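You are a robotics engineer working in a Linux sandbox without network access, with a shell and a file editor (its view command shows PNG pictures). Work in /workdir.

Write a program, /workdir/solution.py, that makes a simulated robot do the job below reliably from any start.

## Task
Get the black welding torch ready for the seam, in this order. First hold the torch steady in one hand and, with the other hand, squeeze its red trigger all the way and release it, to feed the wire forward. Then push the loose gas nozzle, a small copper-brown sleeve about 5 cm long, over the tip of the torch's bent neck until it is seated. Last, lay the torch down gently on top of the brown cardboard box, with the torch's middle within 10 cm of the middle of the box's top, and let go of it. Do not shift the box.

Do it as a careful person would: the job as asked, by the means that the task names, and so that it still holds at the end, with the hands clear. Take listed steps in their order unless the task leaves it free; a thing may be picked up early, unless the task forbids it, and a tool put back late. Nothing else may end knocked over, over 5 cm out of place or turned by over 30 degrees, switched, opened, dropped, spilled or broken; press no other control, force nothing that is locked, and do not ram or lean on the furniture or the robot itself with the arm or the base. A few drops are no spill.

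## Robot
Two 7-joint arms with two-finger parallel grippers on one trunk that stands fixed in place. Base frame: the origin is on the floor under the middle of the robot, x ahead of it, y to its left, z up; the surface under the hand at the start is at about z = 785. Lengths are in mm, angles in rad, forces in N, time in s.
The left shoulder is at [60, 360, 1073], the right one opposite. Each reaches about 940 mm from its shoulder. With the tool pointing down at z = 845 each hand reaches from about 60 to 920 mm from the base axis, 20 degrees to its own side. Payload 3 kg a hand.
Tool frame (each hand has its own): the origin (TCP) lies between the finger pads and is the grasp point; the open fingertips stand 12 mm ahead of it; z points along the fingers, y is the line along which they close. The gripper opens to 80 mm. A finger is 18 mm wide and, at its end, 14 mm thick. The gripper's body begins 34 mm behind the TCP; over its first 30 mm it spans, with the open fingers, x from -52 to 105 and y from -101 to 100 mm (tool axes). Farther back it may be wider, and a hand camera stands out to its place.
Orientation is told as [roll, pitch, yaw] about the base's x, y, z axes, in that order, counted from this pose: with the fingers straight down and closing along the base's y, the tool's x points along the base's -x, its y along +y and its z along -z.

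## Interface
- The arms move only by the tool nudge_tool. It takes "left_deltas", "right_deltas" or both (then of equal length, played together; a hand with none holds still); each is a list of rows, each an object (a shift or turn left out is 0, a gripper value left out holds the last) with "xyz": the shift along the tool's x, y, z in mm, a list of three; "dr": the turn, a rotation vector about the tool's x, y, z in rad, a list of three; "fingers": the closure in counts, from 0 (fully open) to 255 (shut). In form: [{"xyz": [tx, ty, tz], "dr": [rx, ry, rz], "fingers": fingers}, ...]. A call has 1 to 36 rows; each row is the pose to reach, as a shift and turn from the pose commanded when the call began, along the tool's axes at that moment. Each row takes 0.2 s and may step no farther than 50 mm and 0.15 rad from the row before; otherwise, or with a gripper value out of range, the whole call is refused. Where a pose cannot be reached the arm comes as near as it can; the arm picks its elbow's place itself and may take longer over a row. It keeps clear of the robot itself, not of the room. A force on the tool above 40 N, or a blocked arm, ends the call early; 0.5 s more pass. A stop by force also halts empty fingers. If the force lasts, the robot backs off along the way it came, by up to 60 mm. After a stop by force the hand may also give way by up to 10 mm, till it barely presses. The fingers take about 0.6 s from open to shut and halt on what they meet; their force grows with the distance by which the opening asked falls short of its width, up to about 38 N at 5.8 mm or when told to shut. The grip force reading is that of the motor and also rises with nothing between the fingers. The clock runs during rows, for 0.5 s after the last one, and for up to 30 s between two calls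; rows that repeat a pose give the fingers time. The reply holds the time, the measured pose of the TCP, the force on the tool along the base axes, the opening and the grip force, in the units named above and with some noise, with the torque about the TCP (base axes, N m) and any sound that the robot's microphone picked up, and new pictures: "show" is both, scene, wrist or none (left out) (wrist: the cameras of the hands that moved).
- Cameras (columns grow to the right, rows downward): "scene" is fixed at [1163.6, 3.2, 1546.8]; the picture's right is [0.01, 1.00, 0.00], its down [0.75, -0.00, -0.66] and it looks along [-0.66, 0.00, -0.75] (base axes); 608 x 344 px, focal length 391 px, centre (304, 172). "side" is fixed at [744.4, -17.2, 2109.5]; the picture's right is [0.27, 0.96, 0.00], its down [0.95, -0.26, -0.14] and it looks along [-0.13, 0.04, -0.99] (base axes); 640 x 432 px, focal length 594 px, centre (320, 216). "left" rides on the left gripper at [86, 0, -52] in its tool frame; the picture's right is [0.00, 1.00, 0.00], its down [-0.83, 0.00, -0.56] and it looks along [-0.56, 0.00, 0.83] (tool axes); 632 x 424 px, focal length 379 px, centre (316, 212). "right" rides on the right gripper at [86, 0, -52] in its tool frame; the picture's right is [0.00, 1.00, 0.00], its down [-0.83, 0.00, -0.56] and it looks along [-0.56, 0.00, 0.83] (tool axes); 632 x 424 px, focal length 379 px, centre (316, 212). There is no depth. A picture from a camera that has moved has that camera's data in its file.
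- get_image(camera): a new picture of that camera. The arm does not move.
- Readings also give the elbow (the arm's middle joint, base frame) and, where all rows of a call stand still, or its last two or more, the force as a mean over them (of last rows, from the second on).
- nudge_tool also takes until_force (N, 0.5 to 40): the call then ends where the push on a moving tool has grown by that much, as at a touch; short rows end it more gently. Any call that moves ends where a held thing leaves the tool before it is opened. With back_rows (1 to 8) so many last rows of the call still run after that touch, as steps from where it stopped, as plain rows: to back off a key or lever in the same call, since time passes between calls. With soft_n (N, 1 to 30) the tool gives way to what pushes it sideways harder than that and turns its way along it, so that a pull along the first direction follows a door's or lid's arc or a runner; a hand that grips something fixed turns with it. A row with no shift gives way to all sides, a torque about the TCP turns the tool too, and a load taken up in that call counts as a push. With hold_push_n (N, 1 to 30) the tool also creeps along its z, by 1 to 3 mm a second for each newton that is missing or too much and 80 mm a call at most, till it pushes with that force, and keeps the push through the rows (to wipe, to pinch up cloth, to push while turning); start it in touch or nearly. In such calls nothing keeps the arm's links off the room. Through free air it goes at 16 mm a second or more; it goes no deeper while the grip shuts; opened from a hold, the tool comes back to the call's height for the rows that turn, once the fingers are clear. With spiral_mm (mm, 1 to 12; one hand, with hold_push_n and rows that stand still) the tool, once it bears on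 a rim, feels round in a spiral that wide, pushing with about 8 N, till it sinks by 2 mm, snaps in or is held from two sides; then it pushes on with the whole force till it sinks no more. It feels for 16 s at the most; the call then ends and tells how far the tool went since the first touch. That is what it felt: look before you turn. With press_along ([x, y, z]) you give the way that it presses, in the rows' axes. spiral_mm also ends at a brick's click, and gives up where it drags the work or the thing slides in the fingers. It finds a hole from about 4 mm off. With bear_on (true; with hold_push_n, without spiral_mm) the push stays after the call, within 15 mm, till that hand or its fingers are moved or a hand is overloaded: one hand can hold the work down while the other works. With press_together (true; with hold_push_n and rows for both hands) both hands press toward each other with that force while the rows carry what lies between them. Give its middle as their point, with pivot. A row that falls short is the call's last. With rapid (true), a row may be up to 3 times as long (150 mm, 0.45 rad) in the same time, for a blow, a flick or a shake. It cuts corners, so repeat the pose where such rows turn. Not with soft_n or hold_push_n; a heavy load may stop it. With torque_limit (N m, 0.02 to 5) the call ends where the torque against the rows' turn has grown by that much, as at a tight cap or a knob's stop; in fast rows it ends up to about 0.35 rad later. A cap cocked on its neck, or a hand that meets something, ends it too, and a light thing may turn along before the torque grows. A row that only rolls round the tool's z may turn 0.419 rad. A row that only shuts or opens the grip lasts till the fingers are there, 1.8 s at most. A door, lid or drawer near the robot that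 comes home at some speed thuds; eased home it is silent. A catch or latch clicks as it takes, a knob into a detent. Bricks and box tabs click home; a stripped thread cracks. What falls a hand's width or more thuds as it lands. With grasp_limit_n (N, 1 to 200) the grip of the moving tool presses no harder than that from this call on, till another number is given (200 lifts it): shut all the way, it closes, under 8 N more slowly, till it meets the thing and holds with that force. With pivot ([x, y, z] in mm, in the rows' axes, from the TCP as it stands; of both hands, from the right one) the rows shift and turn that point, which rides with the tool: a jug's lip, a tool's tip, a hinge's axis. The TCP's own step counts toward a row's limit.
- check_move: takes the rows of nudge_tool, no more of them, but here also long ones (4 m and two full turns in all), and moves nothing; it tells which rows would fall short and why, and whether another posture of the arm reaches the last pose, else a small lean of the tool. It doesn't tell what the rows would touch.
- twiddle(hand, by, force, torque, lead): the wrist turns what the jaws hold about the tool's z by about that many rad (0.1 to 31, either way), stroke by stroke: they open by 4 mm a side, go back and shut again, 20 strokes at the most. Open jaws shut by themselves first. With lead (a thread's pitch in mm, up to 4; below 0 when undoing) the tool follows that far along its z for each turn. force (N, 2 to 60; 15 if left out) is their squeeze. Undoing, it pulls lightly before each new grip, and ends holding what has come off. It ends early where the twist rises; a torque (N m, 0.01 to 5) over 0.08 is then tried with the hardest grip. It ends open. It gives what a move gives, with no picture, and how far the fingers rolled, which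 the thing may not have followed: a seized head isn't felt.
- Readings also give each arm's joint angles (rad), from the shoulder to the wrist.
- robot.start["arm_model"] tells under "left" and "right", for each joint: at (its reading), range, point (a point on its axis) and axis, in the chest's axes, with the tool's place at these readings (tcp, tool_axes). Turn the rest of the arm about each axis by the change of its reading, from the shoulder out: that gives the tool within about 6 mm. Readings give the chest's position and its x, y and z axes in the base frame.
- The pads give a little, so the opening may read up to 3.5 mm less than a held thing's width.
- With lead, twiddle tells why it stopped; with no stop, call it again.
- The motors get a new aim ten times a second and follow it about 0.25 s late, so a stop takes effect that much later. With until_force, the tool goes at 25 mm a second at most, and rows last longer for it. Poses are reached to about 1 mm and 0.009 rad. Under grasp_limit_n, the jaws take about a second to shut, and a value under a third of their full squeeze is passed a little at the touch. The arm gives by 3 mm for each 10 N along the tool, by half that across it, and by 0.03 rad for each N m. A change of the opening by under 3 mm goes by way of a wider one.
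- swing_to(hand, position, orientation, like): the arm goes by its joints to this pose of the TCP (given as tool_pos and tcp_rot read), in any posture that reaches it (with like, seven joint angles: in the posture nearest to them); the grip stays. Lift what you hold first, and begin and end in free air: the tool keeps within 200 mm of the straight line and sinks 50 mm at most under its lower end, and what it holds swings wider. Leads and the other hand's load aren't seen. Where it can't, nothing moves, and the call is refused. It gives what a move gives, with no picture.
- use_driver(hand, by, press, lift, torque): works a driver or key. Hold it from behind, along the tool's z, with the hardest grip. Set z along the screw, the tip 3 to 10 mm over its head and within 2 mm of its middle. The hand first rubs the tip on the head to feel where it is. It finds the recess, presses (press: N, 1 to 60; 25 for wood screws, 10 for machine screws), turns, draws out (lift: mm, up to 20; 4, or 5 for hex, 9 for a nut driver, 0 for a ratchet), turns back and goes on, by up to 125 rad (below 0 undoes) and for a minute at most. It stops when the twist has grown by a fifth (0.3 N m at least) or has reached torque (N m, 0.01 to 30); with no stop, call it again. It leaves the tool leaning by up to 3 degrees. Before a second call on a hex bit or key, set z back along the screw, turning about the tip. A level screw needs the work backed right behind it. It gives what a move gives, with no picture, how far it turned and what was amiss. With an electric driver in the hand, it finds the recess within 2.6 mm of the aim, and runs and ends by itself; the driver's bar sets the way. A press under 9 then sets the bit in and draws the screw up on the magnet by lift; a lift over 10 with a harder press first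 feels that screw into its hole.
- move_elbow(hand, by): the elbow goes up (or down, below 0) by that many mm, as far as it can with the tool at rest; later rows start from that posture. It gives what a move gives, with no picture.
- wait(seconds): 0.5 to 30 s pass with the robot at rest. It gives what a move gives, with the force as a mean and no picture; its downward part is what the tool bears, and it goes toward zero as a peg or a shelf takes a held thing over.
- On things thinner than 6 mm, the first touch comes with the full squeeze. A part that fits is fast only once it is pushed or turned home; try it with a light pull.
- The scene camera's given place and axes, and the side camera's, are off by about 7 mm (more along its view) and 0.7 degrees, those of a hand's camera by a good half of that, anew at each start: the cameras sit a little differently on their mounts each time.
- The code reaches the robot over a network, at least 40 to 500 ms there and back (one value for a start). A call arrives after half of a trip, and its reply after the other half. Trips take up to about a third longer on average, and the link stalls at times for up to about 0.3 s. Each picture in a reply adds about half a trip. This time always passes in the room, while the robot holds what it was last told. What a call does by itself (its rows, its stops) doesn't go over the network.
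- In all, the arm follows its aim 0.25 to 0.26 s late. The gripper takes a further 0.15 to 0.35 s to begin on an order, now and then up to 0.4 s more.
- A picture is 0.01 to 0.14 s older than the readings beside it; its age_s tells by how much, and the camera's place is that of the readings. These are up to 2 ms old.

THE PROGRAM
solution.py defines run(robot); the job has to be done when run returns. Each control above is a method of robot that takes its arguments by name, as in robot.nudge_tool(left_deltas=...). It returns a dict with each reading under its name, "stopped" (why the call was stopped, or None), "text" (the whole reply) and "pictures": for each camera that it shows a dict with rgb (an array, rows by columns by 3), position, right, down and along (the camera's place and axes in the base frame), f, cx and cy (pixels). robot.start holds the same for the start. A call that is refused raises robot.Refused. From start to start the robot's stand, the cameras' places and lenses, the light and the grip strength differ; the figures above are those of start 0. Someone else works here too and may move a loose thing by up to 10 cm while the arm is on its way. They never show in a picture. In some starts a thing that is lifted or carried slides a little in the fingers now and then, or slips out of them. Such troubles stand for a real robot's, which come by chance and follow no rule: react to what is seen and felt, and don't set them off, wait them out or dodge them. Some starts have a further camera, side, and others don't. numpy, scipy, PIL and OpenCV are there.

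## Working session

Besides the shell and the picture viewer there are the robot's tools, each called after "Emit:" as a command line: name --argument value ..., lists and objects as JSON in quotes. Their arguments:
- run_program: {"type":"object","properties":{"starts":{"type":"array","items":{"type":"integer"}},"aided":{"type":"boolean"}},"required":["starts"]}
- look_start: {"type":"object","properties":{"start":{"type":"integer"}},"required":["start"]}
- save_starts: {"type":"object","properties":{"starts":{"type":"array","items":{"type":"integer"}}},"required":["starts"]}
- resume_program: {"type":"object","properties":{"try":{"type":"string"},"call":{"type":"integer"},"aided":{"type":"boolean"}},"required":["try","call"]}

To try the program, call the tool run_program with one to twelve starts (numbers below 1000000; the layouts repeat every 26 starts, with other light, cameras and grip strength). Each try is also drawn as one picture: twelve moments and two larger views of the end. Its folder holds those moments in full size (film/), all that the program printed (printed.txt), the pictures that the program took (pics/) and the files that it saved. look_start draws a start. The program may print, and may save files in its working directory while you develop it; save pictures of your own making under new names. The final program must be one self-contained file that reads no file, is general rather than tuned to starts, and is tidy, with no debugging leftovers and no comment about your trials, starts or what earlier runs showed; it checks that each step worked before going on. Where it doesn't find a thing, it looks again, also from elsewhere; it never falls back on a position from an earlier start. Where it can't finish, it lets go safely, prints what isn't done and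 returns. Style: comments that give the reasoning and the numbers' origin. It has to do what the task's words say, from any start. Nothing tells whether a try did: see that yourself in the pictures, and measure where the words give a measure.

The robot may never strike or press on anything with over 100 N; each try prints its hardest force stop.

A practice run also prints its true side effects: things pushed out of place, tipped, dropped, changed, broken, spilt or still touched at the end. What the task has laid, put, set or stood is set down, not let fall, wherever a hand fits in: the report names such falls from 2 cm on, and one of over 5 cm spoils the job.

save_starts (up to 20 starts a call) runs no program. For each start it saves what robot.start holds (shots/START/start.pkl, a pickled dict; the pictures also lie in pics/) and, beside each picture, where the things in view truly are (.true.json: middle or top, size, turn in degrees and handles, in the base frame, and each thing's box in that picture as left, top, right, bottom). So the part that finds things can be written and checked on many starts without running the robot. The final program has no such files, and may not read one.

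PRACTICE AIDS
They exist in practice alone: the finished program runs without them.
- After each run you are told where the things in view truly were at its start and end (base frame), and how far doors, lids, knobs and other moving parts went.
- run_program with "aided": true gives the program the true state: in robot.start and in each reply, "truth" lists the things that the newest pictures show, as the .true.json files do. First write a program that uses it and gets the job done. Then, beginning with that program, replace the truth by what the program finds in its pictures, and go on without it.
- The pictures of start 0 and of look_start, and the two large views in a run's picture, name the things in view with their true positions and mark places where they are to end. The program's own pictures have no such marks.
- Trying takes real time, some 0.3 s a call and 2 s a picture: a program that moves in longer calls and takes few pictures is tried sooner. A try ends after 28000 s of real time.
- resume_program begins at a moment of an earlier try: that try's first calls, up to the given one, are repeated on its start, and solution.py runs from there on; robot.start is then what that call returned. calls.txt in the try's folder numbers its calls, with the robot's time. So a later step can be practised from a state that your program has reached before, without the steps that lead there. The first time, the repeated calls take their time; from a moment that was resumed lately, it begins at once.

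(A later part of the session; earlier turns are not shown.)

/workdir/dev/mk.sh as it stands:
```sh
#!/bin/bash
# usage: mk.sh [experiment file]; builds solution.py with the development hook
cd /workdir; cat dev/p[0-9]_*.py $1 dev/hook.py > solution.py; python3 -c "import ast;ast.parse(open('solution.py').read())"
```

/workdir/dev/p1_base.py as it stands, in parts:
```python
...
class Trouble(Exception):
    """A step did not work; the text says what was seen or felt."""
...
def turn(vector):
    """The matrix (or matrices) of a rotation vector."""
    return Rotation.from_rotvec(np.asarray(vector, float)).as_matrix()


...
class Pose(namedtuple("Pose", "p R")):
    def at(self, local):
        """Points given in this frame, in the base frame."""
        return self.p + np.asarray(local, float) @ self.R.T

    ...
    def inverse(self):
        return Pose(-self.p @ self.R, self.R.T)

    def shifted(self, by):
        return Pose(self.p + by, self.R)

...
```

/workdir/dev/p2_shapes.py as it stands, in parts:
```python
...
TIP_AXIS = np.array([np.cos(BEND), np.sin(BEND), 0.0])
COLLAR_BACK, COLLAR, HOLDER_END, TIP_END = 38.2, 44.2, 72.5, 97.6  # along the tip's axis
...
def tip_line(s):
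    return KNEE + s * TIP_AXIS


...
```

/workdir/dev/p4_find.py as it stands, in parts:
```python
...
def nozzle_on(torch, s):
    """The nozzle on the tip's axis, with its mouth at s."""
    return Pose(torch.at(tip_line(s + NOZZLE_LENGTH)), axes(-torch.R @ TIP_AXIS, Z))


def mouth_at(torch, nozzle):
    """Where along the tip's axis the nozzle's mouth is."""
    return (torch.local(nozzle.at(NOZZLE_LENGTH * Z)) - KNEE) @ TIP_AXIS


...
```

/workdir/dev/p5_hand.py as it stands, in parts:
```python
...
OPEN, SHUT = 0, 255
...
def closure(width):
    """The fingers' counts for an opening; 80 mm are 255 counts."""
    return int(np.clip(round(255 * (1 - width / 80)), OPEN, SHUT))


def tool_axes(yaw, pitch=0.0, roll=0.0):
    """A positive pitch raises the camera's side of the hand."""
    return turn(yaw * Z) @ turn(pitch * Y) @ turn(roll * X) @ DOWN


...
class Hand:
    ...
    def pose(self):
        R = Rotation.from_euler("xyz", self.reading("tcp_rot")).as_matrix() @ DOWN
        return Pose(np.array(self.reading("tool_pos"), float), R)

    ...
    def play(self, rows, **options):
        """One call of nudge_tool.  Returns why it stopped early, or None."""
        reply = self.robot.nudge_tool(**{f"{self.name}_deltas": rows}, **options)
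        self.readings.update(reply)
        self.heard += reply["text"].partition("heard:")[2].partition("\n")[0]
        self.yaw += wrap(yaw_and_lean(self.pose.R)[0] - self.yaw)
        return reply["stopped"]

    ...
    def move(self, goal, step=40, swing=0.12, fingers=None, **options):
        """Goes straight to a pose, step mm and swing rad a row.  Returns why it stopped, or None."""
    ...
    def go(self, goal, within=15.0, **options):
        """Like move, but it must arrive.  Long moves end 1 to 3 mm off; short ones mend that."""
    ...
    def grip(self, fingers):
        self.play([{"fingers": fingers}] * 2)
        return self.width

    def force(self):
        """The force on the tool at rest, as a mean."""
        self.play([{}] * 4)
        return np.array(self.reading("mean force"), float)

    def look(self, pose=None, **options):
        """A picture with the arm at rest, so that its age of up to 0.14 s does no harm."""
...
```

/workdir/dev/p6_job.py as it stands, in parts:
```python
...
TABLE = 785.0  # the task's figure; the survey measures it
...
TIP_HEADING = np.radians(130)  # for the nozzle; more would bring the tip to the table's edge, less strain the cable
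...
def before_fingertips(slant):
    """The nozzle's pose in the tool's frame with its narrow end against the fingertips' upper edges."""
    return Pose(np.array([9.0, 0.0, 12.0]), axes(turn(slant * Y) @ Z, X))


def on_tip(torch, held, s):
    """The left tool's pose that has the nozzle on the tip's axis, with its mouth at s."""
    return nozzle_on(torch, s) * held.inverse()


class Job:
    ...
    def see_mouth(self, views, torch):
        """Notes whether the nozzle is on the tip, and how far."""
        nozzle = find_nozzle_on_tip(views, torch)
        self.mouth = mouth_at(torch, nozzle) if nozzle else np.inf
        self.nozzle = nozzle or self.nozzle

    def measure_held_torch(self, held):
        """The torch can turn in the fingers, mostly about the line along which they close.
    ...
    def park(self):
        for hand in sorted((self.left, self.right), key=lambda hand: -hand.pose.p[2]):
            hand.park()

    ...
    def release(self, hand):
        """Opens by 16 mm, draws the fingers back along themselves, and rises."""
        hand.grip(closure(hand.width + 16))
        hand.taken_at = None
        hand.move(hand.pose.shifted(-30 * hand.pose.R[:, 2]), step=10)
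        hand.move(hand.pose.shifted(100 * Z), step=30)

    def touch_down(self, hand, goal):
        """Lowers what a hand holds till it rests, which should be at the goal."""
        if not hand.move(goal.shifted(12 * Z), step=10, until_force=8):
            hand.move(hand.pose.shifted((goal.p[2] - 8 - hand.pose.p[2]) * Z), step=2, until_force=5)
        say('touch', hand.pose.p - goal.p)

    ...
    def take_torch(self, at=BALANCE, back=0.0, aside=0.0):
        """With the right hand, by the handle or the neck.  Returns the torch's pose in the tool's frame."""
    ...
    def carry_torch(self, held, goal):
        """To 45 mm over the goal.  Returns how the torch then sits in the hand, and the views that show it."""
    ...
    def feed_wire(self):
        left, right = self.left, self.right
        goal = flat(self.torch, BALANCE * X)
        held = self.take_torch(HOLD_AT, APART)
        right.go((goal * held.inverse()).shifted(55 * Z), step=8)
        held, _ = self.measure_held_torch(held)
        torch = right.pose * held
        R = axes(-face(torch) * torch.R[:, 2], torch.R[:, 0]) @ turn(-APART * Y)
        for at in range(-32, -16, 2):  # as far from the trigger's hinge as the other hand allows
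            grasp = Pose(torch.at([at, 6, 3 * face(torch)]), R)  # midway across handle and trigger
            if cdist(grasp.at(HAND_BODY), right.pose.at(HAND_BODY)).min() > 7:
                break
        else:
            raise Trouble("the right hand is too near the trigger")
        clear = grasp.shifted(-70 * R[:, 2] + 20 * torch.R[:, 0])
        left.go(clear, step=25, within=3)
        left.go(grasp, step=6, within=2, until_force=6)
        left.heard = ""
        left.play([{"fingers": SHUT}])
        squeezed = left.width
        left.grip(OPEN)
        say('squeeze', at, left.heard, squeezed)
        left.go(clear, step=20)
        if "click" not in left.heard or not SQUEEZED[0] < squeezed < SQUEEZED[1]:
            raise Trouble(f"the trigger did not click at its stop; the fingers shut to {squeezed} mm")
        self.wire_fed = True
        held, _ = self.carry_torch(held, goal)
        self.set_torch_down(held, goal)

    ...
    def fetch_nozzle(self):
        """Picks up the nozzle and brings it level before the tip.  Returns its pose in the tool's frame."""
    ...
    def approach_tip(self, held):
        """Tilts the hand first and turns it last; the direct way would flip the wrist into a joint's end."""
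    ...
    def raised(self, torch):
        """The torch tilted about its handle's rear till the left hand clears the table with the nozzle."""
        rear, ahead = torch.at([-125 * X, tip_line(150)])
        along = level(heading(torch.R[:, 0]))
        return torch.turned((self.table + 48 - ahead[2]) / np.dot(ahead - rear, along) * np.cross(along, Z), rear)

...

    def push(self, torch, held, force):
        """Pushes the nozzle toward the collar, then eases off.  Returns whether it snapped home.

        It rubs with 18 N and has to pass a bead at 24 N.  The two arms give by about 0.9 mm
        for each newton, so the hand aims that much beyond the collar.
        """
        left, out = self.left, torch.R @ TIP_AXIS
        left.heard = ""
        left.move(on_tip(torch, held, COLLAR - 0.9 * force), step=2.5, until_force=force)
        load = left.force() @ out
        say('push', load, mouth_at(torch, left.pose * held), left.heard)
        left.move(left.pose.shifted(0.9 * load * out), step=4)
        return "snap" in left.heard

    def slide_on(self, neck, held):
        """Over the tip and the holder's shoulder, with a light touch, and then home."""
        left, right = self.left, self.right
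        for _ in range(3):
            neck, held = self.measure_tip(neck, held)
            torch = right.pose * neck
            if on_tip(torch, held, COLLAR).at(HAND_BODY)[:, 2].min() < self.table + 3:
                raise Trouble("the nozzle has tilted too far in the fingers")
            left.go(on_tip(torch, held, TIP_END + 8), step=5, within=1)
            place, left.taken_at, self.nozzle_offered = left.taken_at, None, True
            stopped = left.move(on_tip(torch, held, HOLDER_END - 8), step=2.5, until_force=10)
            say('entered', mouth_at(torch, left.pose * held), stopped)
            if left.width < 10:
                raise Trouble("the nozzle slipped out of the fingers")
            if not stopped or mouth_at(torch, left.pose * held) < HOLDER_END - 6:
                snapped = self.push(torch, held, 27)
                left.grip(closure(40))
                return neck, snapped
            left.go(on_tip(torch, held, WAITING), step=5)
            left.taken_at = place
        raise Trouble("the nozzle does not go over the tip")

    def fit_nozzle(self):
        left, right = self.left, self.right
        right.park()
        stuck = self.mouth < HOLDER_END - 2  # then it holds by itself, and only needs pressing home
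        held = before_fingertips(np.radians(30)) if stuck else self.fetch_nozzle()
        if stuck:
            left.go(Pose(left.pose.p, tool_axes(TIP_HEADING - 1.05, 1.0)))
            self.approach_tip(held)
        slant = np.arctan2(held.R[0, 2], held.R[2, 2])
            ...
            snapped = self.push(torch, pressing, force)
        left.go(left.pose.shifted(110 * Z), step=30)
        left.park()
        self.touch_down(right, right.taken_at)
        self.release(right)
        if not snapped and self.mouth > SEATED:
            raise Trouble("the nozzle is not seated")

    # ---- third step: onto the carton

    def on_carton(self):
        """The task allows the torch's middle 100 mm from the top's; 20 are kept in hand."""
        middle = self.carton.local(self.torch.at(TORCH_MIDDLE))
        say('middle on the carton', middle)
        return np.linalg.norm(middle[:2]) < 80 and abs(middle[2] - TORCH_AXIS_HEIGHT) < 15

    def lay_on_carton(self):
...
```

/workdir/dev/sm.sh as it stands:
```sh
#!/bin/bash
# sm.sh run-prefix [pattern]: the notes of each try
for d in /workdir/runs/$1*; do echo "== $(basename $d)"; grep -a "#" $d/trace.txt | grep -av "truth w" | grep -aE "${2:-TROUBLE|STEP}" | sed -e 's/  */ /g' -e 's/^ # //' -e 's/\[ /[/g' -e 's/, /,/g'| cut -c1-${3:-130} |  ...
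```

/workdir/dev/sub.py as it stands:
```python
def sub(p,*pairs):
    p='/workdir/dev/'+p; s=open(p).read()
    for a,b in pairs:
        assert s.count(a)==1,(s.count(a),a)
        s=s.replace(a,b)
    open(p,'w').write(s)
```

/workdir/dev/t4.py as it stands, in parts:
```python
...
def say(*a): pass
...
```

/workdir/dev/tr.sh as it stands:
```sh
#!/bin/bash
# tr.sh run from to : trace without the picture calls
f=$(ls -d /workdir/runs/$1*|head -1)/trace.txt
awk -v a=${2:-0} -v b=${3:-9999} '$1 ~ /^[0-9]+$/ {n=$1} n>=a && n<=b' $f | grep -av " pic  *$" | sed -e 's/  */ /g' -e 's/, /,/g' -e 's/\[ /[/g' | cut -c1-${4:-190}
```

```bash
cd /workdir; cp dev/p6_job.py dev/old_p6_025.txt; cat > dev/ed.py <<'EOF'
import sys; sys.path.insert(0,'/workdir/dev')
from sub import sub
s=open('/workdir/dev/p6_job.py').read()
def between(a,b): return s[s.index(a):s.index(b)]
sub('p6_job.py',
("""        right.go((goal * held.inverse()).shifted(55 * Z), step=8)
        held, _ = self.measure_held_torch(held)
        torch = right.pose * held
""","""        # Held so far back, the nose sinks by some 10 degrees, and the wire would run into the table.
        for _ in range(4):
            held, _ = self.carry_torch(held, goal)
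            torch = right.pose * held
            say('wire height', torch.at(tip_line(TIP_END + 100))[2] - self.table)
            if torch.at(tip_line(TIP_END + 100))[2] > self.table + 30:
                break
        else:
            raise Trouble("the torch does not stay level in the fingers")
"""),
("""        self.wire_fed = True
        held, _ = self.carry_torch(held, goal)
""","""        self.wire_fed = True
"""),
(between("    def push(self, torch, held, force):","    def slide_on("),
'''    def push(self, torch, held, depths):
        """Pushes the nozzle toward the collar, then eases off.  Returns whether it snapped home.

        It rubs with 18 N and has to pass a bead at 24 N.  The two arms give by about 0.8 mm
        for each newton, so the hand aims beyond the collar: by each of the depths in turn.
        """
        left, out = self.left, torch.R @ TIP_AXIS
        left.heard, reached = "", COLLAR - mouth_at(torch, left.pose * held)
        for depth in depths:
            left.move(left.pose.shifted((reached - depth) * out), step=2.5, until_force=27)
            reached, load = depth, left.force() @ out
            say('push', depth, load, mouth_at(torch, left.pose * held), left.heard)
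            if self.right.width < 10:
                raise Trouble("the torch slipped out of the fingers")
            if "snap" in left.heard or load > 32:
                break
        left.move(left.pose.shifted(0.8 * load * out), step=4)
        return "snap" in left.heard

'''),
("""                snapped = self.push(torch, held, 27)
""","""                snapped = self.push(torch, held, [24])  # in one go, or the nozzle creeps in the fingers
"""),
(between("    def fit_nozzle(self):","    # ---- third step"),
'''    def press_home(self, neck, slant):
        """Where the grip is too weak to take the nozzle past the bead, the fingertips press on its end."""
        left, torch, held = self.left, self.right.pose * neck, before_fingertips(slant)
        behind = on_tip(torch, held, HOLDER_END + 12)
        self.see_mouth([left.look(pose, step=10, fingers=closure(40)) for pose in (behind, behind.shifted(40 * Z))], torch)
        if self.mouth > HOLDER_END - 2:
            raise Trouble("the nozzle does not hold on the tip")
        torch = torch.shifted(self.nozzle.p - nozzle_on(torch, self.mouth).p)
        left.go(on_tip(torch, held, self.mouth + 8), step=8, within=1.5, fingers=closure(7))  # the wire passes between
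        # In short steps: a push that lasts after the snap can wrench the torch out of a weak grip.
        if not self.push(torch, held, range(9, 31, 3)):
            raise Trouble("the nozzle did not snap home")

    def fit_nozzle(self):
        left, right = self.left, self.right
        right.park()
        stuck = self.mouth < HOLDER_END - 2  # then it holds by itself, and only needs pressing home
        held = before_fingertips(np.radians(30)) if stuck else self.fetch_nozzle()
        if stuck:
            left.go(Pose(left.pose.p, tool_axes(TIP_HEADING - 1.05, 1.0)))
            self.approach_tip(held)
        slant = np.arctan2(held.R[0, 2], held.R[2, 2])
        neck = self.take_torch(85 if slant < 0.8 else 70)  # a steeper left hand needs more room
        if stuck:
            right.go(self.raised(right.pose * neck) * neck.inverse(), step=6, swing=0.04, within=3)
            snapped = False
        else:
            neck, snapped = self.slide_on(neck, held)
        if not snapped:
            self.press_home(neck, slant)
        self.release(left)
        left.park()
        self.touch_down(right, right.taken_at)
        self.release(right)

'''),
("""                left.grip(closure(40))
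                return neck, snapped
""","""                left.grip(closure(30))
                return neck, snapped
"""))
EOF
python3 dev/ed.py; grep -n "def slide_on" -A24 dev/p6_job.py
```

```text
551:    def slide_on(self, neck, held):
552-        """Over the tip and the holder's shoulder, with a light touch, and then home."""
553-        left, right = self.left, self.right
554-        for _ in range(3):
555-            neck, held = self.measure_tip(neck, held)
556-            torch = right.pose * neck
557-            if on_tip(torch, held, COLLAR).at(HAND_BODY)[:, 2].min() < self.table + 3:
558-                raise Trouble("the nozzle has tilted too far in the fingers")
559-            left.go(on_tip(torch, held, TIP_END + 8), step=5, within=1)
560-            place, left.taken_at, self.nozzle_offered = left.taken_at, None, True
561-            stopped = left.move(on_tip(torch, held, HOLDER_END - 8), step=2.5, until_force=10)
562-            say('entered', mouth_at(torch, left.pose * held), stopped)
563-            if left.width < 10:
564-                raise Trouble("the nozzle slipped out of the fingers")
565-            if not stopped or mouth_at(torch, left.pose * held) < HOLDER_END - 6:
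566-                snapped = self.push(torch, held, [24])  # in one go, or the nozzle creeps in the fingers
567-                left.grip(closure(30))
568-                return neck, snapped
569-            left.go(on_tip(torch, held, WAITING), step=5)
570-            left.taken_at = place
571-        raise Trouble("the nozzle does not go over the tip")
572-
573-    def press_home(self, neck, slant):
574-        """Where the grip is too weak to take the nozzle past the bead, the fingertips press on its end."""
575-        left, torch, held = self.left, self.right.pose * neck, before_fingertips(slant)
```

```bash
cd /workdir; ls shots | tr '\n' ' '; cat > dev/mkf.py <<'EOF'
# mkf.py start:fault ... -> dev/faults.py (development only)
import sys,pickle
table={}
for a in sys.argv[1:]:
    s,f=a.split(':'); S=pickle.load(open(f'/workdir/shots/{s}/start.pkl','rb'))
    table[f'{s}:{f}']=[*map(float,S['left_tool_pos']),*map(float,S['right_tool_pos'])]
open('/workdir/dev/faults.py','w').write('\n\n# ==== development only: induced faults\nFAULTS = %r\n'%table+'''
FAULT = []
def due(name):
    if name in FAULT:
        FAULT.remove(name); say('FAULT', name); return True
def drop(hand):
    hand.play([{'fingers': closure(hand.width + 25)}] * 2); hand.play([{}] * 5); 
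    if hand.pose.p[2] > TABLE + 55: hand.play([{'fingers': SHUT}])
    raise Trouble('induced slip')
_init, _carry, _push, _ctorch, _mtip, _take = Job.__init__, Job.carry, Job.push, Job.carry_torch, Job.measure_tip, Job.take_nozzle
def init(self, robot):
    _init(self, robot)
    here = np.r_[robot.start['left_tool_pos'], robot.start['right_tool_pos']]
    key = min(FAULTS, key=lambda k: np.linalg.norm(FAULTS[k] - here))
    if np.linalg.norm(FAULTS[key] - here) < 5: FAULT.extend(key.split(':')[1].split(','))
    say('faults', FAULT)
    for f in list(FAULT):
        if f.startswith('grip'):
            for h in (self.left, self.right): h.play([{}], grasp_limit_n=float(f[4:]))
N = [0]
def carry(self, goal):
    _carry(self, goal)
    if self.left.taken_at:
        N[0] += 1
        if due('carry%d' % N[0]): drop(self.left)
        if N[0] == 2 and due('bycarton'):
            _carry(self, Pose(self.carton.p + [-128, 60, 0], tool_axes(np.radians(100), 0.7))); self.left.move(self.left.pose.shifted((self.table + 42 - self.left.pose.p[2]) * Z), until_force=5); drop(self.left)
def mtip(self, neck, held):
    neck, held = _mtip(self, neck, held)
    if due('wait'): drop(self.left)
    if due('hang'):
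        torch = self.right.pose * neck
        self.left.go(on_tip(torch, held, TIP_END + 8), step=5, within=1)
        self.left.taken_at, self.nozzle_offered = None, True
        self.left.move(on_tip(torch, held, 73.5), step=2.5, until_force=10); drop(self.left)
    if due('neck'): drop(self.right)
    return neck, held
def push(self, torch, held, depths):
    if due('stuck'):
        _push(self, torch, held, [-2]); drop(self.left)
    return _push(self, torch, held, depths)
M = [0]
def ctorch(self, held, goal):
    out = _ctorch(self, held, goal); M[0] += 1
    if due('torch%d' % M[0]) or goal.p[2] > self.table + 60 and due('overbox'): drop(self.right)
    if goal.p[2] > self.table + 60 and due('beforebox'):
        self.right.go(self.right.pose.shifted(-170 * X)); drop(self.right)
    return out
Job.__init__, Job.carry, Job.push, Job.carry_torch, Job.measure_tip = init, carry, push, ctorch, mtip
''')
EOF
python3 dev/mkf.py 1:carry2 2:hang,overbox 3:stuck,torch1 4:grip18 5:bycarton 6:neck,beforebox && dev/mk.sh dev/faults.py
```

```text
0 1 10 11 12 13 14 15 16 17 18 19 2 20 21 22 23 24 25 3 4 5 6 7 8 9 
```

Emit:
run_program --starts '[1,2,3,4,5,6]' --aided true

```text
start 1: the program ran to its end; ended at 400 s after 170 calls; force stops 0; side effects: torch is still touched; picture: runs/026_start1/film.png
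truly, at the start (base frame, mm): welding torch middle [581.0, -124.0, 804.0], turned -90.0 degrees; torch trigger middle [602.0, -134.0, 803.0], turned to -0.0 degrees (shut 0.0, open 8.0); wire carton middle [840.0, -60.0, 820.0], turned -90.0 degrees; gas nozzle middle [650.0, 170.0, 811.0], turned -90.0 degrees; angle bracket middle [837.0, -250.0, 804.0], turned -90.0 degrees; fillet base plate middle [820.0, -250.0, 787.0], turned -90.0 degrees; butt joint plate middle [814.0, 190.0, 787.0], turned -90.0 degrees; butt joint plate middle [866.0, 190.0, 787.0], turned -90.0 degrees; near frame rail middle [995.0, -208.0, 869.0], turned -90.0 degrees
truly, at the end (base frame, mm): welding torch middle [590.0, -91.0, 821.0], turned -139.0 degrees; torch trigger middle [596.0, -112.0, 820.0], turned to -0.0 degrees (shut 0.0, open 8.0); wire carton middle [840.0, -60.0, 820.0], turned -90.0 degrees; gas nozzle middle [596.0, 77.0, 831.0], turned 42.0 degrees; fillet base plate middle [820.0, -250.0, 787.0], turned -90.0 degrees; butt joint plate middle [814.0, 190.0, 787.0], turned -90.0 degrees; angle bracket middle [837.0, -250.0, 804.0], turned -90.0 degrees; butt joint plate middle [866.0, 190.0, 787.0], turned -90.0 degrees; near frame rail middle [995.0, -208.0, 869.0], turned -90.0 degrees; box section offcut middle [880.0, 392.0, 812.0], turned 0.0 degrees
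truly, parts that move: torch trigger turns from 0 (shut) to 8 (open) degrees: -0 at the start, -0 to 8 on the way, -0 at the end
Trying again: induced slip
Trying again: the left hand does not get clear of the table
Cannot go on: the left hand does not get clear of the table
Not done: seating the nozzle, laying the torch on the box

start 2: the program ran to its end; ended at 1003 s after 458 calls; force stops 0; side effects: none; picture: runs/026_start2/film.png
truly, at the start (base frame, mm): welding torch middle [531.0, -174.0, 804.0], turned -90.0 degrees; torch trigger middle [551.0, -184.0, 803.0], turned to -0.0 degrees (shut 0.0, open 8.0); wire carton middle [790.0, -110.0, 820.0], turned -90.0 degrees; gas nozzle middle [600.0, 120.0, 811.0], turned -90.0 degrees; butt joint plate middle [764.0, 140.0, 787.0], turned -90.0 degrees; butt joint plate middle [816.0, 140.0, 787.0], turned -90.0 degrees; box section offcut middle [830.0, 342.0, 812.0], turned 0.0 degrees; square tube middle [964.0, 311.0, 865.0], turned 0.0 degrees; square tube middle [967.0, 333.0, 865.0], turned 0.0 degrees; fillet base plate middle [770.0, -300.0, 787.0], turned -90.0 degrees; angle bracket middle [787.0, -300.0, 804.0], turned -90.0 degrees; square tube middle [970.0, 354.0, 865.0], turned 0.0 degrees
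truly, at the end (base frame, mm): welding torch middle [730.0, -88.0, 865.0], turned -132.0 degrees; torch trigger middle [738.0, -109.0, 867.0], turned to -0.0 degrees (shut 0.0, open 8.0); wire carton middle [790.0, -110.0, 820.0], turned -90.0 degrees; angle bracket middle [787.0, -300.0, 804.0], turned -90.0 degrees; fillet base plate middle [770.0, -300.0, 787.0], turned -90.0 degrees; box section offcut middle [830.0, 342.0, 812.0], turned 0.0 degrees; torch cable middle [505.0, -688.0, 777.0]; gas nozzle middle [719.0, 79.0, 859.0], turned 51.0 degrees; butt joint plate middle [764.0, 140.0, 787.0], turned -90.0 degrees
truly, parts that move: torch trigger turns from 0 (shut) to 8 (open) degrees: -0 at the start, -0 to 8 on the way, -0 at the end
Trying again: induced slip
Trying again: the torch's tip is not to be seen at rest
Trying again: the torch's tip is not to be seen at rest
Trying again: the torch's tip is not to be seen at rest
Trying again: induced slip
The wire is fed, the nozzle is seated and the torch lies on the box.

start 3: the program ran to its end; ended at 579 s after 264 calls; force stops 0; side effects: none; picture: runs/026_start3/film.png
truly, at the start (base frame, mm): welding torch middle [532.0, -124.0, 804.0], turned -90.0 degrees; torch trigger middle [552.0, -134.0, 803.0], turned to -0.0 degrees (shut 0.0, open 8.0); wire carton middle [790.0, -60.0, 820.0], turned -90.0 degrees; gas nozzle middle [600.0, 170.0, 811.0], turned -90.0 degrees; angle bracket middle [787.0, -250.0, 804.0], turned -90.0 degrees; fillet base plate middle [770.0, -250.0, 787.0], turned -90.0 degrees; butt joint plate middle [764.0, 190.0, 787.0], turned -90.0 degrees; butt joint plate middle [816.0, 190.0, 787.0], turned -90.0 degrees; box section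 offcut middle [830.0, 392.0, 812.0], turned 0.0 degrees; near frame rail middle [946.0, -208.0, 869.0], turned -90.0 degrees; torch cable middle [497.0, -662.0, 778.0]; near clamp arm middle [969.0, -481.0, 900.0], turned to 1.3 degrees (shut 0.0, open 85.0); square tube middle [964.0, 362.0, 865.0], turned 0.0 degrees; square tube middle [967.0, 383.0, 865.0], turned 0.0 degrees
truly, at the end (base frame, mm): welding torch middle [734.0, -36.0, 865.0], turned -135.0 degrees; torch trigger middle [741.0, -57.0, 867.0], turned to -0.0 degrees (shut 0.0, open 8.0); wire carton middle [790.0, -60.0, 820.0], turned -90.0 degrees; torch cable middle [503.0, -640.0, 776.0]; box section offcut middle [830.0, 392.0, 812.0], turned 0.0 degrees; angle bracket middle [787.0, -250.0, 804.0], turned -90.0 degrees; fillet base plate middle [770.0, -250.0, 787.0], turned -90.0 degrees; gas nozzle middle [731.0, 132.0, 859.0], turned 52.0 degrees; butt joint plate middle [764.0, 190.0, 787.0], turned -90.0 degrees; butt joint plate middle [816.0, 190.0, 787.0], turned -90.0 degrees
truly, parts that move: torch trigger turns from 0 (shut) to 8 (open) degrees: -0 at the start, -0 to 8 on the way, -0 at the end; near clamp arm turns from 0 (shut) to 85 (open) degrees: 1.3 at the start, 1.3 to 1.3 on the way, 1.3 at the end
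Trying again: induced slip
Trying again: induced slip
The wire is fed, the nozzle is seated and the torch lies on the box.

start 4: the program ran to its end; ended at 436 s after 196 calls; force stops 0; side effects: none; picture: runs/026_start4/film.png
truly, at the start (base frame, mm): welding torch middle [532.0, -74.0, 804.0], turned -90.0 degrees; torch trigger middle [552.0, -84.0, 803.0], turned to -0.0 degrees (shut 0.0, open 8.0); wire carton middle [790.0, -10.0, 820.0], turned -90.0 degrees; gas nozzle middle [600.0, 220.0, 811.0], turned -90.0 degrees; butt joint plate middle [764.0, 240.0, 787.0], turned -90.0 degrees; angle bracket middle [787.0, -200.0, 804.0], turned -90.0 degrees; fillet base plate middle [770.0, -200.0, 787.0], turned -90.0 degrees; butt joint plate middle [816.0, 240.0, 787.0], turned -90.0 degrees; box section offcut middle [830.0, 442.0, 812.0], turned 0.0 degrees; near frame rail middle [945.0, -158.0, 869.0], turned -90.0 degrees; torch cable middle [497.0, -612.0, 778.0]; near clamp arm middle [969.0, -431.0, 900.0], turned to 1.3 degrees (shut 0.0, open 85.0); square tube middle [964.0, 411.0, 865.0], turned 0.0 degrees; square tube middle [967.0, 433.0, 865.0], turned 0.0 degrees; square tube middle [970.0, 454.0, 865.0], turned 0.0 degrees
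truly, at the end (base frame, mm): welding torch middle [735.0, 15.0, 865.0], turned -133.0 degrees; torch trigger middle [743.0, -6.0, 867.0], turned to -0.0 degrees (shut 0.0, open 8.0); wire carton middle [790.0, -10.0, 820.0], turned -90.0 degrees; torch cable middle [506.0, -589.0, 777.0]; gas nozzle middle [727.0, 182.0, 859.0], turned 53.0 degrees; box section offcut middle [830.0, 442.0, 812.0], turned 0.0 degrees; butt joint plate middle [764.0, 240.0, 787.0], turned -90.0 degrees; angle bracket middle [787.0, -200.0, 804.0], turned -90.0 degrees; fillet base plate middle [770.0, -200.0, 787.0], turned -90.0 degrees; butt joint plate middle [816.0, 240.0, 787.0], turned -90.0 degrees
truly, parts that move: torch trigger turns from 0 (shut) to 8 (open) degrees: -0 at the start, -0 to 8 on the way, -0 at the end; near clamp arm turns from 0 (shut) to 85 (open) degrees: 1.3 at the start, 1.3 to 1.3 on the way, 1.3 at the end
The wire is fed, the nozzle is seated and the torch lies on the box.

start 5: the program ran to its end; ended at 476 s after 200 calls; force stops 0; side effects: torch is still touched; picture: runs/026_start5/film.png
truly, at the start (base frame, mm): welding torch middle [582.0, -124.0, 804.0], turned -90.0 degrees; torch trigger middle [602.0, -134.0, 803.0], turned to -0.0 degrees (shut 0.0, open 8.0); wire carton middle [840.0, -60.0, 820.0], turned -90.0 degrees; gas nozzle middle [650.0, 170.0, 811.0], turned -90.0 degrees; fillet base plate middle [820.0, -250.0, 787.0], turned -90.0 degrees; angle bracket middle [837.0, -250.0, 804.0], turned -90.0 degrees; torch cable middle [547.0, -662.0, 778.0]
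truly, at the end (base frame, mm): welding torch middle [589.0, -91.0, 824.0], turned -138.0 degrees; torch trigger middle [595.0, -112.0, 823.0], turned to -0.0 degrees (shut 0.0, open 8.0); wire carton middle [847.0, -62.0, 820.0], turned -92.0 degrees; gas nozzle middle [592.0, 77.0, 835.0], turned 43.0 degrees; fillet base plate middle [820.0, -250.0, 787.0], turned -90.0 degrees; butt joint plate middle [814.0, 190.0, 787.0], turned -90.0 degrees; angle bracket middle [837.0, -250.0, 804.0], turned -90.0 degrees; butt joint plate middle [866.0, 190.0, 787.0], turned -90.0 degrees; near frame rail middle [996.0, -208.0, 869.0], turned -90.0 degrees; box section offcut middle [880.0, 392.0, 812.0], turned 0.0 degrees
truly, parts that move: torch trigger turns from 0 (shut) to 8 (open) degrees: -0 at the start, -0 to 8 on the way, -0 at the end
Trying again: induced slip
Trying again: the left hand does not get clear of the table
Cannot go on: the left hand does not get clear of the table
Not done: seating the nozzle, laying the torch on the box

start 6: the program ran to its end; ended at 622 s after 276 calls; force stops 0; side effects: none; picture: runs/026_start6/film.png
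truly, at the start (base frame, mm): welding torch middle [531.0, -174.0, 804.0], turned -90.0 degrees; torch trigger middle [551.0, -184.0, 803.0], turned to -0.0 degrees (shut 0.0, open 8.0); wire carton middle [790.0, -110.0, 820.0], turned -90.0 degrees; gas nozzle middle [600.0, 120.0, 811.0], turned -90.0 degrees; butt joint plate middle [764.0, 140.0, 787.0], turned -90.0 degrees; angle bracket middle [787.0, -300.0, 804.0], turned -90.0 degrees; fillet base plate middle [770.0, -300.0, 787.0], turned -90.0 degrees; butt joint plate middle [816.0, 140.0, 787.0], turned -90.0 degrees; box section offcut middle [830.0, 342.0, 812.0], turned 0.0 degrees
truly, at the end (base frame, mm): welding torch middle [732.0, -88.0, 865.0], turned -132.0 degrees; torch trigger middle [740.0, -108.0, 867.0], turned to -0.0 degrees (shut 0.0, open 8.0); wire carton middle [790.0, -110.0, 820.0], turned -90.0 degrees; angle bracket middle [787.0, -300.0, 804.0], turned -90.0 degrees; fillet base plate middle [770.0, -300.0, 787.0], turned -90.0 degrees; box section offcut middle [830.0, 342.0, 812.0], turned 0.0 degrees; torch cable middle [506.0, -689.0, 778.0]; gas nozzle middle [721.0, 79.0, 861.0], turned 47.0 degrees; butt joint plate middle [764.0, 140.0, 787.0], turned -90.0 degrees
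truly, parts that move: torch trigger turns from 0 (shut) to 8 (open) degrees: -0 at the start, -0 to 8 on the way, -0 at the end; near clamp handle turns from 0 (shut) to 60 (open) degrees: -0 at the start, -0 to -0 on the way, -0 at the end
Trying again: induced slip
Trying again: induced slip
The wire is fed, the nozzle is seated and the torch lies on the box.
```

```bash
cd /workdir; dev/sm.sh 026_start1 "FAULT|TROUBLE|STEP|nozzle|push|entered|tip|wire" 120; dev/tr.sh 026_start1 138 175 260 | tail -32; echo; dev/tr.sh 026_start5 190 202 330 | tail -12
```

```text
== 026_start1
STEP survey;STEP lay_out;STEP feed_wire;wire height 11.62;wire height 51.06;STEP fit_nozzle;seek nozzle [649.89 169.36 837.24] [180. -0. 180.] 0.95;nozzle rooms [12. 31. 39. 4. 65. 75. 75.];nozzle check [0.16 0. -0.01] 0.98 [0.77,0.422,-0.52,2.316,-0.696,-0.061,1.045];FAULT carry2;TROUBLE induced slip;STEP fit_nozzle;seek nozzle [567.31 196.33 793.29] [-1.4 -90. 73.6] 0.95;nozzle rooms [62.];nozzle check [0.11 0.07 0.04] 0.98 [0.244,0.393,-0.094,2.166,0.826,0.881,0.775];held nozzle [-0.12 0.26 0.01] [-0.2 -0.1 0. ] 0.88 17.1;tip [-0.37 3.16 -5.33] [-2.9 0.9 0.6] 0.6 [539.15 134.63 823.64];held nozzle [0.04 -0.04 0.35] [0. 0.1 0. ] 0.88 17.1;tip [0.31 -0.48 -1.47] [-0.9 0.2 -0.1] 0.61 [539.73 134.6 830.6 ];entered 66.08 None;push 24 22.84 26.32 snap;TROUBLE the left hand does not get clear of the table;
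145 354.3 l measure_tip<mtip n2 [565.3 179.3 846.7] [0 31 132] F [0.7,0.0,0.1] T [0.0,0.02,-0.01] w 17.1 37.0 
 # truth w [-0.07,-0.05,1.0] pivot [606.0,-92.0,816.0] now -0.0
147 357.5 l measure_tip<mtip n6 [526.4 146.7 840.7] [0 31 132] F [0.5,-0.5,-0.5] T [0.03,-0.04,-0.01] w 17.1 36.9 
 # truth w [-0.07,-0.05,1.0] pivot [606.0,-92.0,817.0] now -0.0
 # held nozzle [-0.12 0.26 0.01] [-0.2 -0.1 0. ] 0.88 17.1
 # tip [-0.37 3.16 -5.33] [-2.9 0.9 0.6] 0.6 [539.15 134.63 823.64]
149 360.7 r measure_tip<mtip n2 [633.1 -33.8 828.2] [-4 -6 82] F [-0.3,-0.5,-4.1] T [-0.13,0.03,0.27] w 13.1 37.2 
150 362.7 l measure_tip<mtip n6 [563.2 183.6 847.2] [0 33 133] F [0.1,-0.2,-0.1] T [0.02,-0.02,0.04] w 17.1 36.8 
 # truth w [-0.06,-0.07,1.0] pivot [605.0,-92.0,821.0] now -0.0
152 365.9 l measure_tip<mtip n6 [525.6 148.3 840.2] [0 32 133] F [-0.1,-0.4,-0.5] T [-0.01,0.0,-0.02] w 17.1 36.6 
 # truth w [-0.05,-0.07,1.0] pivot [605.0,-92.0,821.0] now -0.0
 # held nozzle [0.04 -0.04 0.35] [0. 0.1 0. ] 0.88 17.1
 # tip [0.31 -0.48 -1.47] [-0.9 0.2 -0.1] 0.61 [539.73 134.6 830.6 ]
154 370.3 l slide_on<fit_nozzle n8 [545.9 128.9 838.9] [0 34 132] F [-0.6,0.0,0.4] T [0.01,0.02,-0.01] w 17.1 36.6 
155 371.5 l slide_on<fit_nozzle n2 [545.6 128. 837.7] [0 34 132] F [0.1,-0.2,0.0] T [-0.01,0.01,0.01] w 17.1 37.0 
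156 372.6 l slide_on<fit_nozzle n2 [546.6 127.6 837.8] [0 33 133] F [0.1,-0.7,0.3] T [0.03,0.01,0.0] w 17.1 37.3 
157 377.4 l slide_on<fit_nozzle n19 [573.2 99. 839.9] [0 33 133] F [-3.1,4.0,-0.9] T [0.01,0.05,0.02] w 17.1 36.7 
 # entered 66.08 None
158 383.4 l push<push n21 [602.1 71.5 838.6] [0 33 133] F [-13.1,18.8,0.7] T [0.17,0.09,-0.17] w 17.1 37.3 ['heard: snap']
159 385.0 l force<push n4 [602.2 71.5 838.5] [0 33 133] F [-12.7,18.2,-1.7] T [0.02,0.15,-0.19] w 17.1 36.7 
 # push 24 22.84 26.32 snap
160 387.1 l push<push n7 [592.5 79. 838.9] [0 33 133] F [-1.4,5.5,-2.7] T [0.05,0.16,0.07] w 17.1 37.0 
161 388.7 l grip<slide_on n2 [592.5 76.8 840.2] [-1 34 133] F [0.2,-1.1,-0.2] T [0.0,-0.03,0.02] w 30.2 0.1 
162 390.2 l grip<release n2 [592.6 76.8 840.1] [-1 34 133] F [0.0,0.0,-0.5] T [0.01,0.01,-0.05] w 46.2 0.1 
163 392.2 l release<fit_nozzle n6 [581.1 89.2 864.7] [-1 34 133] F [0.7,-0.2,0.1] T [0.02,0.03,-0.04] w 46.2 0.1 
164 394.2 l release<fit_nozzle n6 [581.6 90.4 964.6] [-1 34 133] F [0.0,0.5,0.4] T [-0.01,-0.02,0.0] w 46.2 0.0 
165 395.6 l park<fit_nozzle n22 [577.5 115.3 971.7] [-1 31 121] F [0.3,0.1,0.1] T [0.03,0.0,0.0] w 80.0 0.1 ['left hand out of reach,approached as far as the arm can: row 3 (row 3: joint 5,6 at its end (1 is at the shoulder); short by 13.0 mm and 0.105 rad)']
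 # TROUBLE the left hand does not get clear of the table
166 396.8 l grip<release n2 [577.5 115.2 971.6] [-1 31 121] F [-0.1,0.0,-0.2] T [-0.02,0.01,-0.03] w 80.0 0.1 
167 397.9 l release<let_go n5 [576.4 117.9 975.8] [-1 31 121] F [0.4,-0.8,0.4] T [0.02,-0.01,0.02] w 80.0 0.0 ['left hand out of reach,approached as far as the arm can: row 2 (row 2: joint 5,6 at its end (1 is at the shoulder); short by 10.0 mm and 0.0 rad)']
168 398.9 l release<let_go n6 [575. 119.1 984.2] [-1 32 121] F [0.8,-0.3,0.1] T [0.03,-0.02,0.01] w 80.0 0.1 ['left hand out of reach,approached as far as the arm can: row 1 (row 1: joint 5,6 at its end (1 is at the shoulder); short by 5.0 mm and 0.017 rad)']
169 399.9 l park<let_go n21 [574. 121.9 985.3] [-2 32 120] F [-0.2,0.3,-0.5] T [-0.03,0.02,0.0] w 80.0 0.0 ['left hand out of reach,approached as far as the arm can: row 1 (row 1: joint 5,6 at its end (1 is at the shoulder); short by 5.0 mm and 0.052 rad)']

190 464.9 l grip<slide_on n2 [590. 78.3 843.7] [0 35 133] F [-0.5,-0.1,-0.7] T [0.02,-0.03,-0.04] w 29.8 0.0 
191 466.4 l grip<release n2 [590. 78.3 843.7] [0 35 133] F [0.3,-0.6,0.5] T [0.02,0.01,-0.01] w 45.9 0.1 
192 468.4 l release<fit_nozzle n6 [578.9 91.1 867.8] [0 35 133] F [0.5,-0.7,-0.6] T [0.01,0.01,0.01] w 45.9 0.0 
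193 470.2 l release<fit_nozzle n6 [579.1 90.8 968.2] [0 35 133] F [0.2,0.6,0.2] T [0.01,0.01,-0.01] w 45.9 0.1 
194 471.7 l park<fit_nozzle n22 [574. 118.7 976.2] [0 32 121] F [-0.7,0.5,-0.5] T [0.02,0.02,-0.01] w 79.9 0.1 ['left hand out of reach,approached as far as the arm can: row 3 (row 3: joint 5,6 at its end (1 is at the shoulder); short by 12.0 mm and 0.087 rad)']
 # TROUBLE the left hand does not get clear of the table
195 472.8 l grip<release n2 [574.3 118.8 976.1] [0 32 121] F [-0.9,-0.7,-0.6] T [-0.01,0.01,-0.04] w 79.9 0.1 
196 473.9 l release<let_go n5 [573.2 121.5 980.4] [0 32 121] F [-0.6,-0.3,0.6] T [0.0,-0.02,0.01] w 79.9 0.0 ['left hand out of reach,approached as far as the arm can: row 2 (row 2: joint 5,6 at its end (1 is at the shoulder); short by 10.0 mm and 0.0 rad)']
197 474.9 l release<let_go n6 [573.3 121.2 981.4] [0 32 121] F [0.3,0.7,-0.6] T [0.01,-0.01,0.03] w 79.9 0.1 ['left hand out of reach,approached as far as the arm can: row 1 (row 1: joint 5,6 at its end (1 is at the shoulder); short by 11.0 mm and 0.0 rad)']
198 475.9 l park<let_go n21 [572. 123.2 983.2] [-1 32 120] F [0.4,-0.8,0.0] T [0.02,0.04,0.03] w 79.9 0.0 ['left hand out of reach,approached as far as the arm can: row 1 (row 1: joint 5,6 at its end (1 is at the shoulder); short by 5.0 mm and 0.052 rad)']
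```

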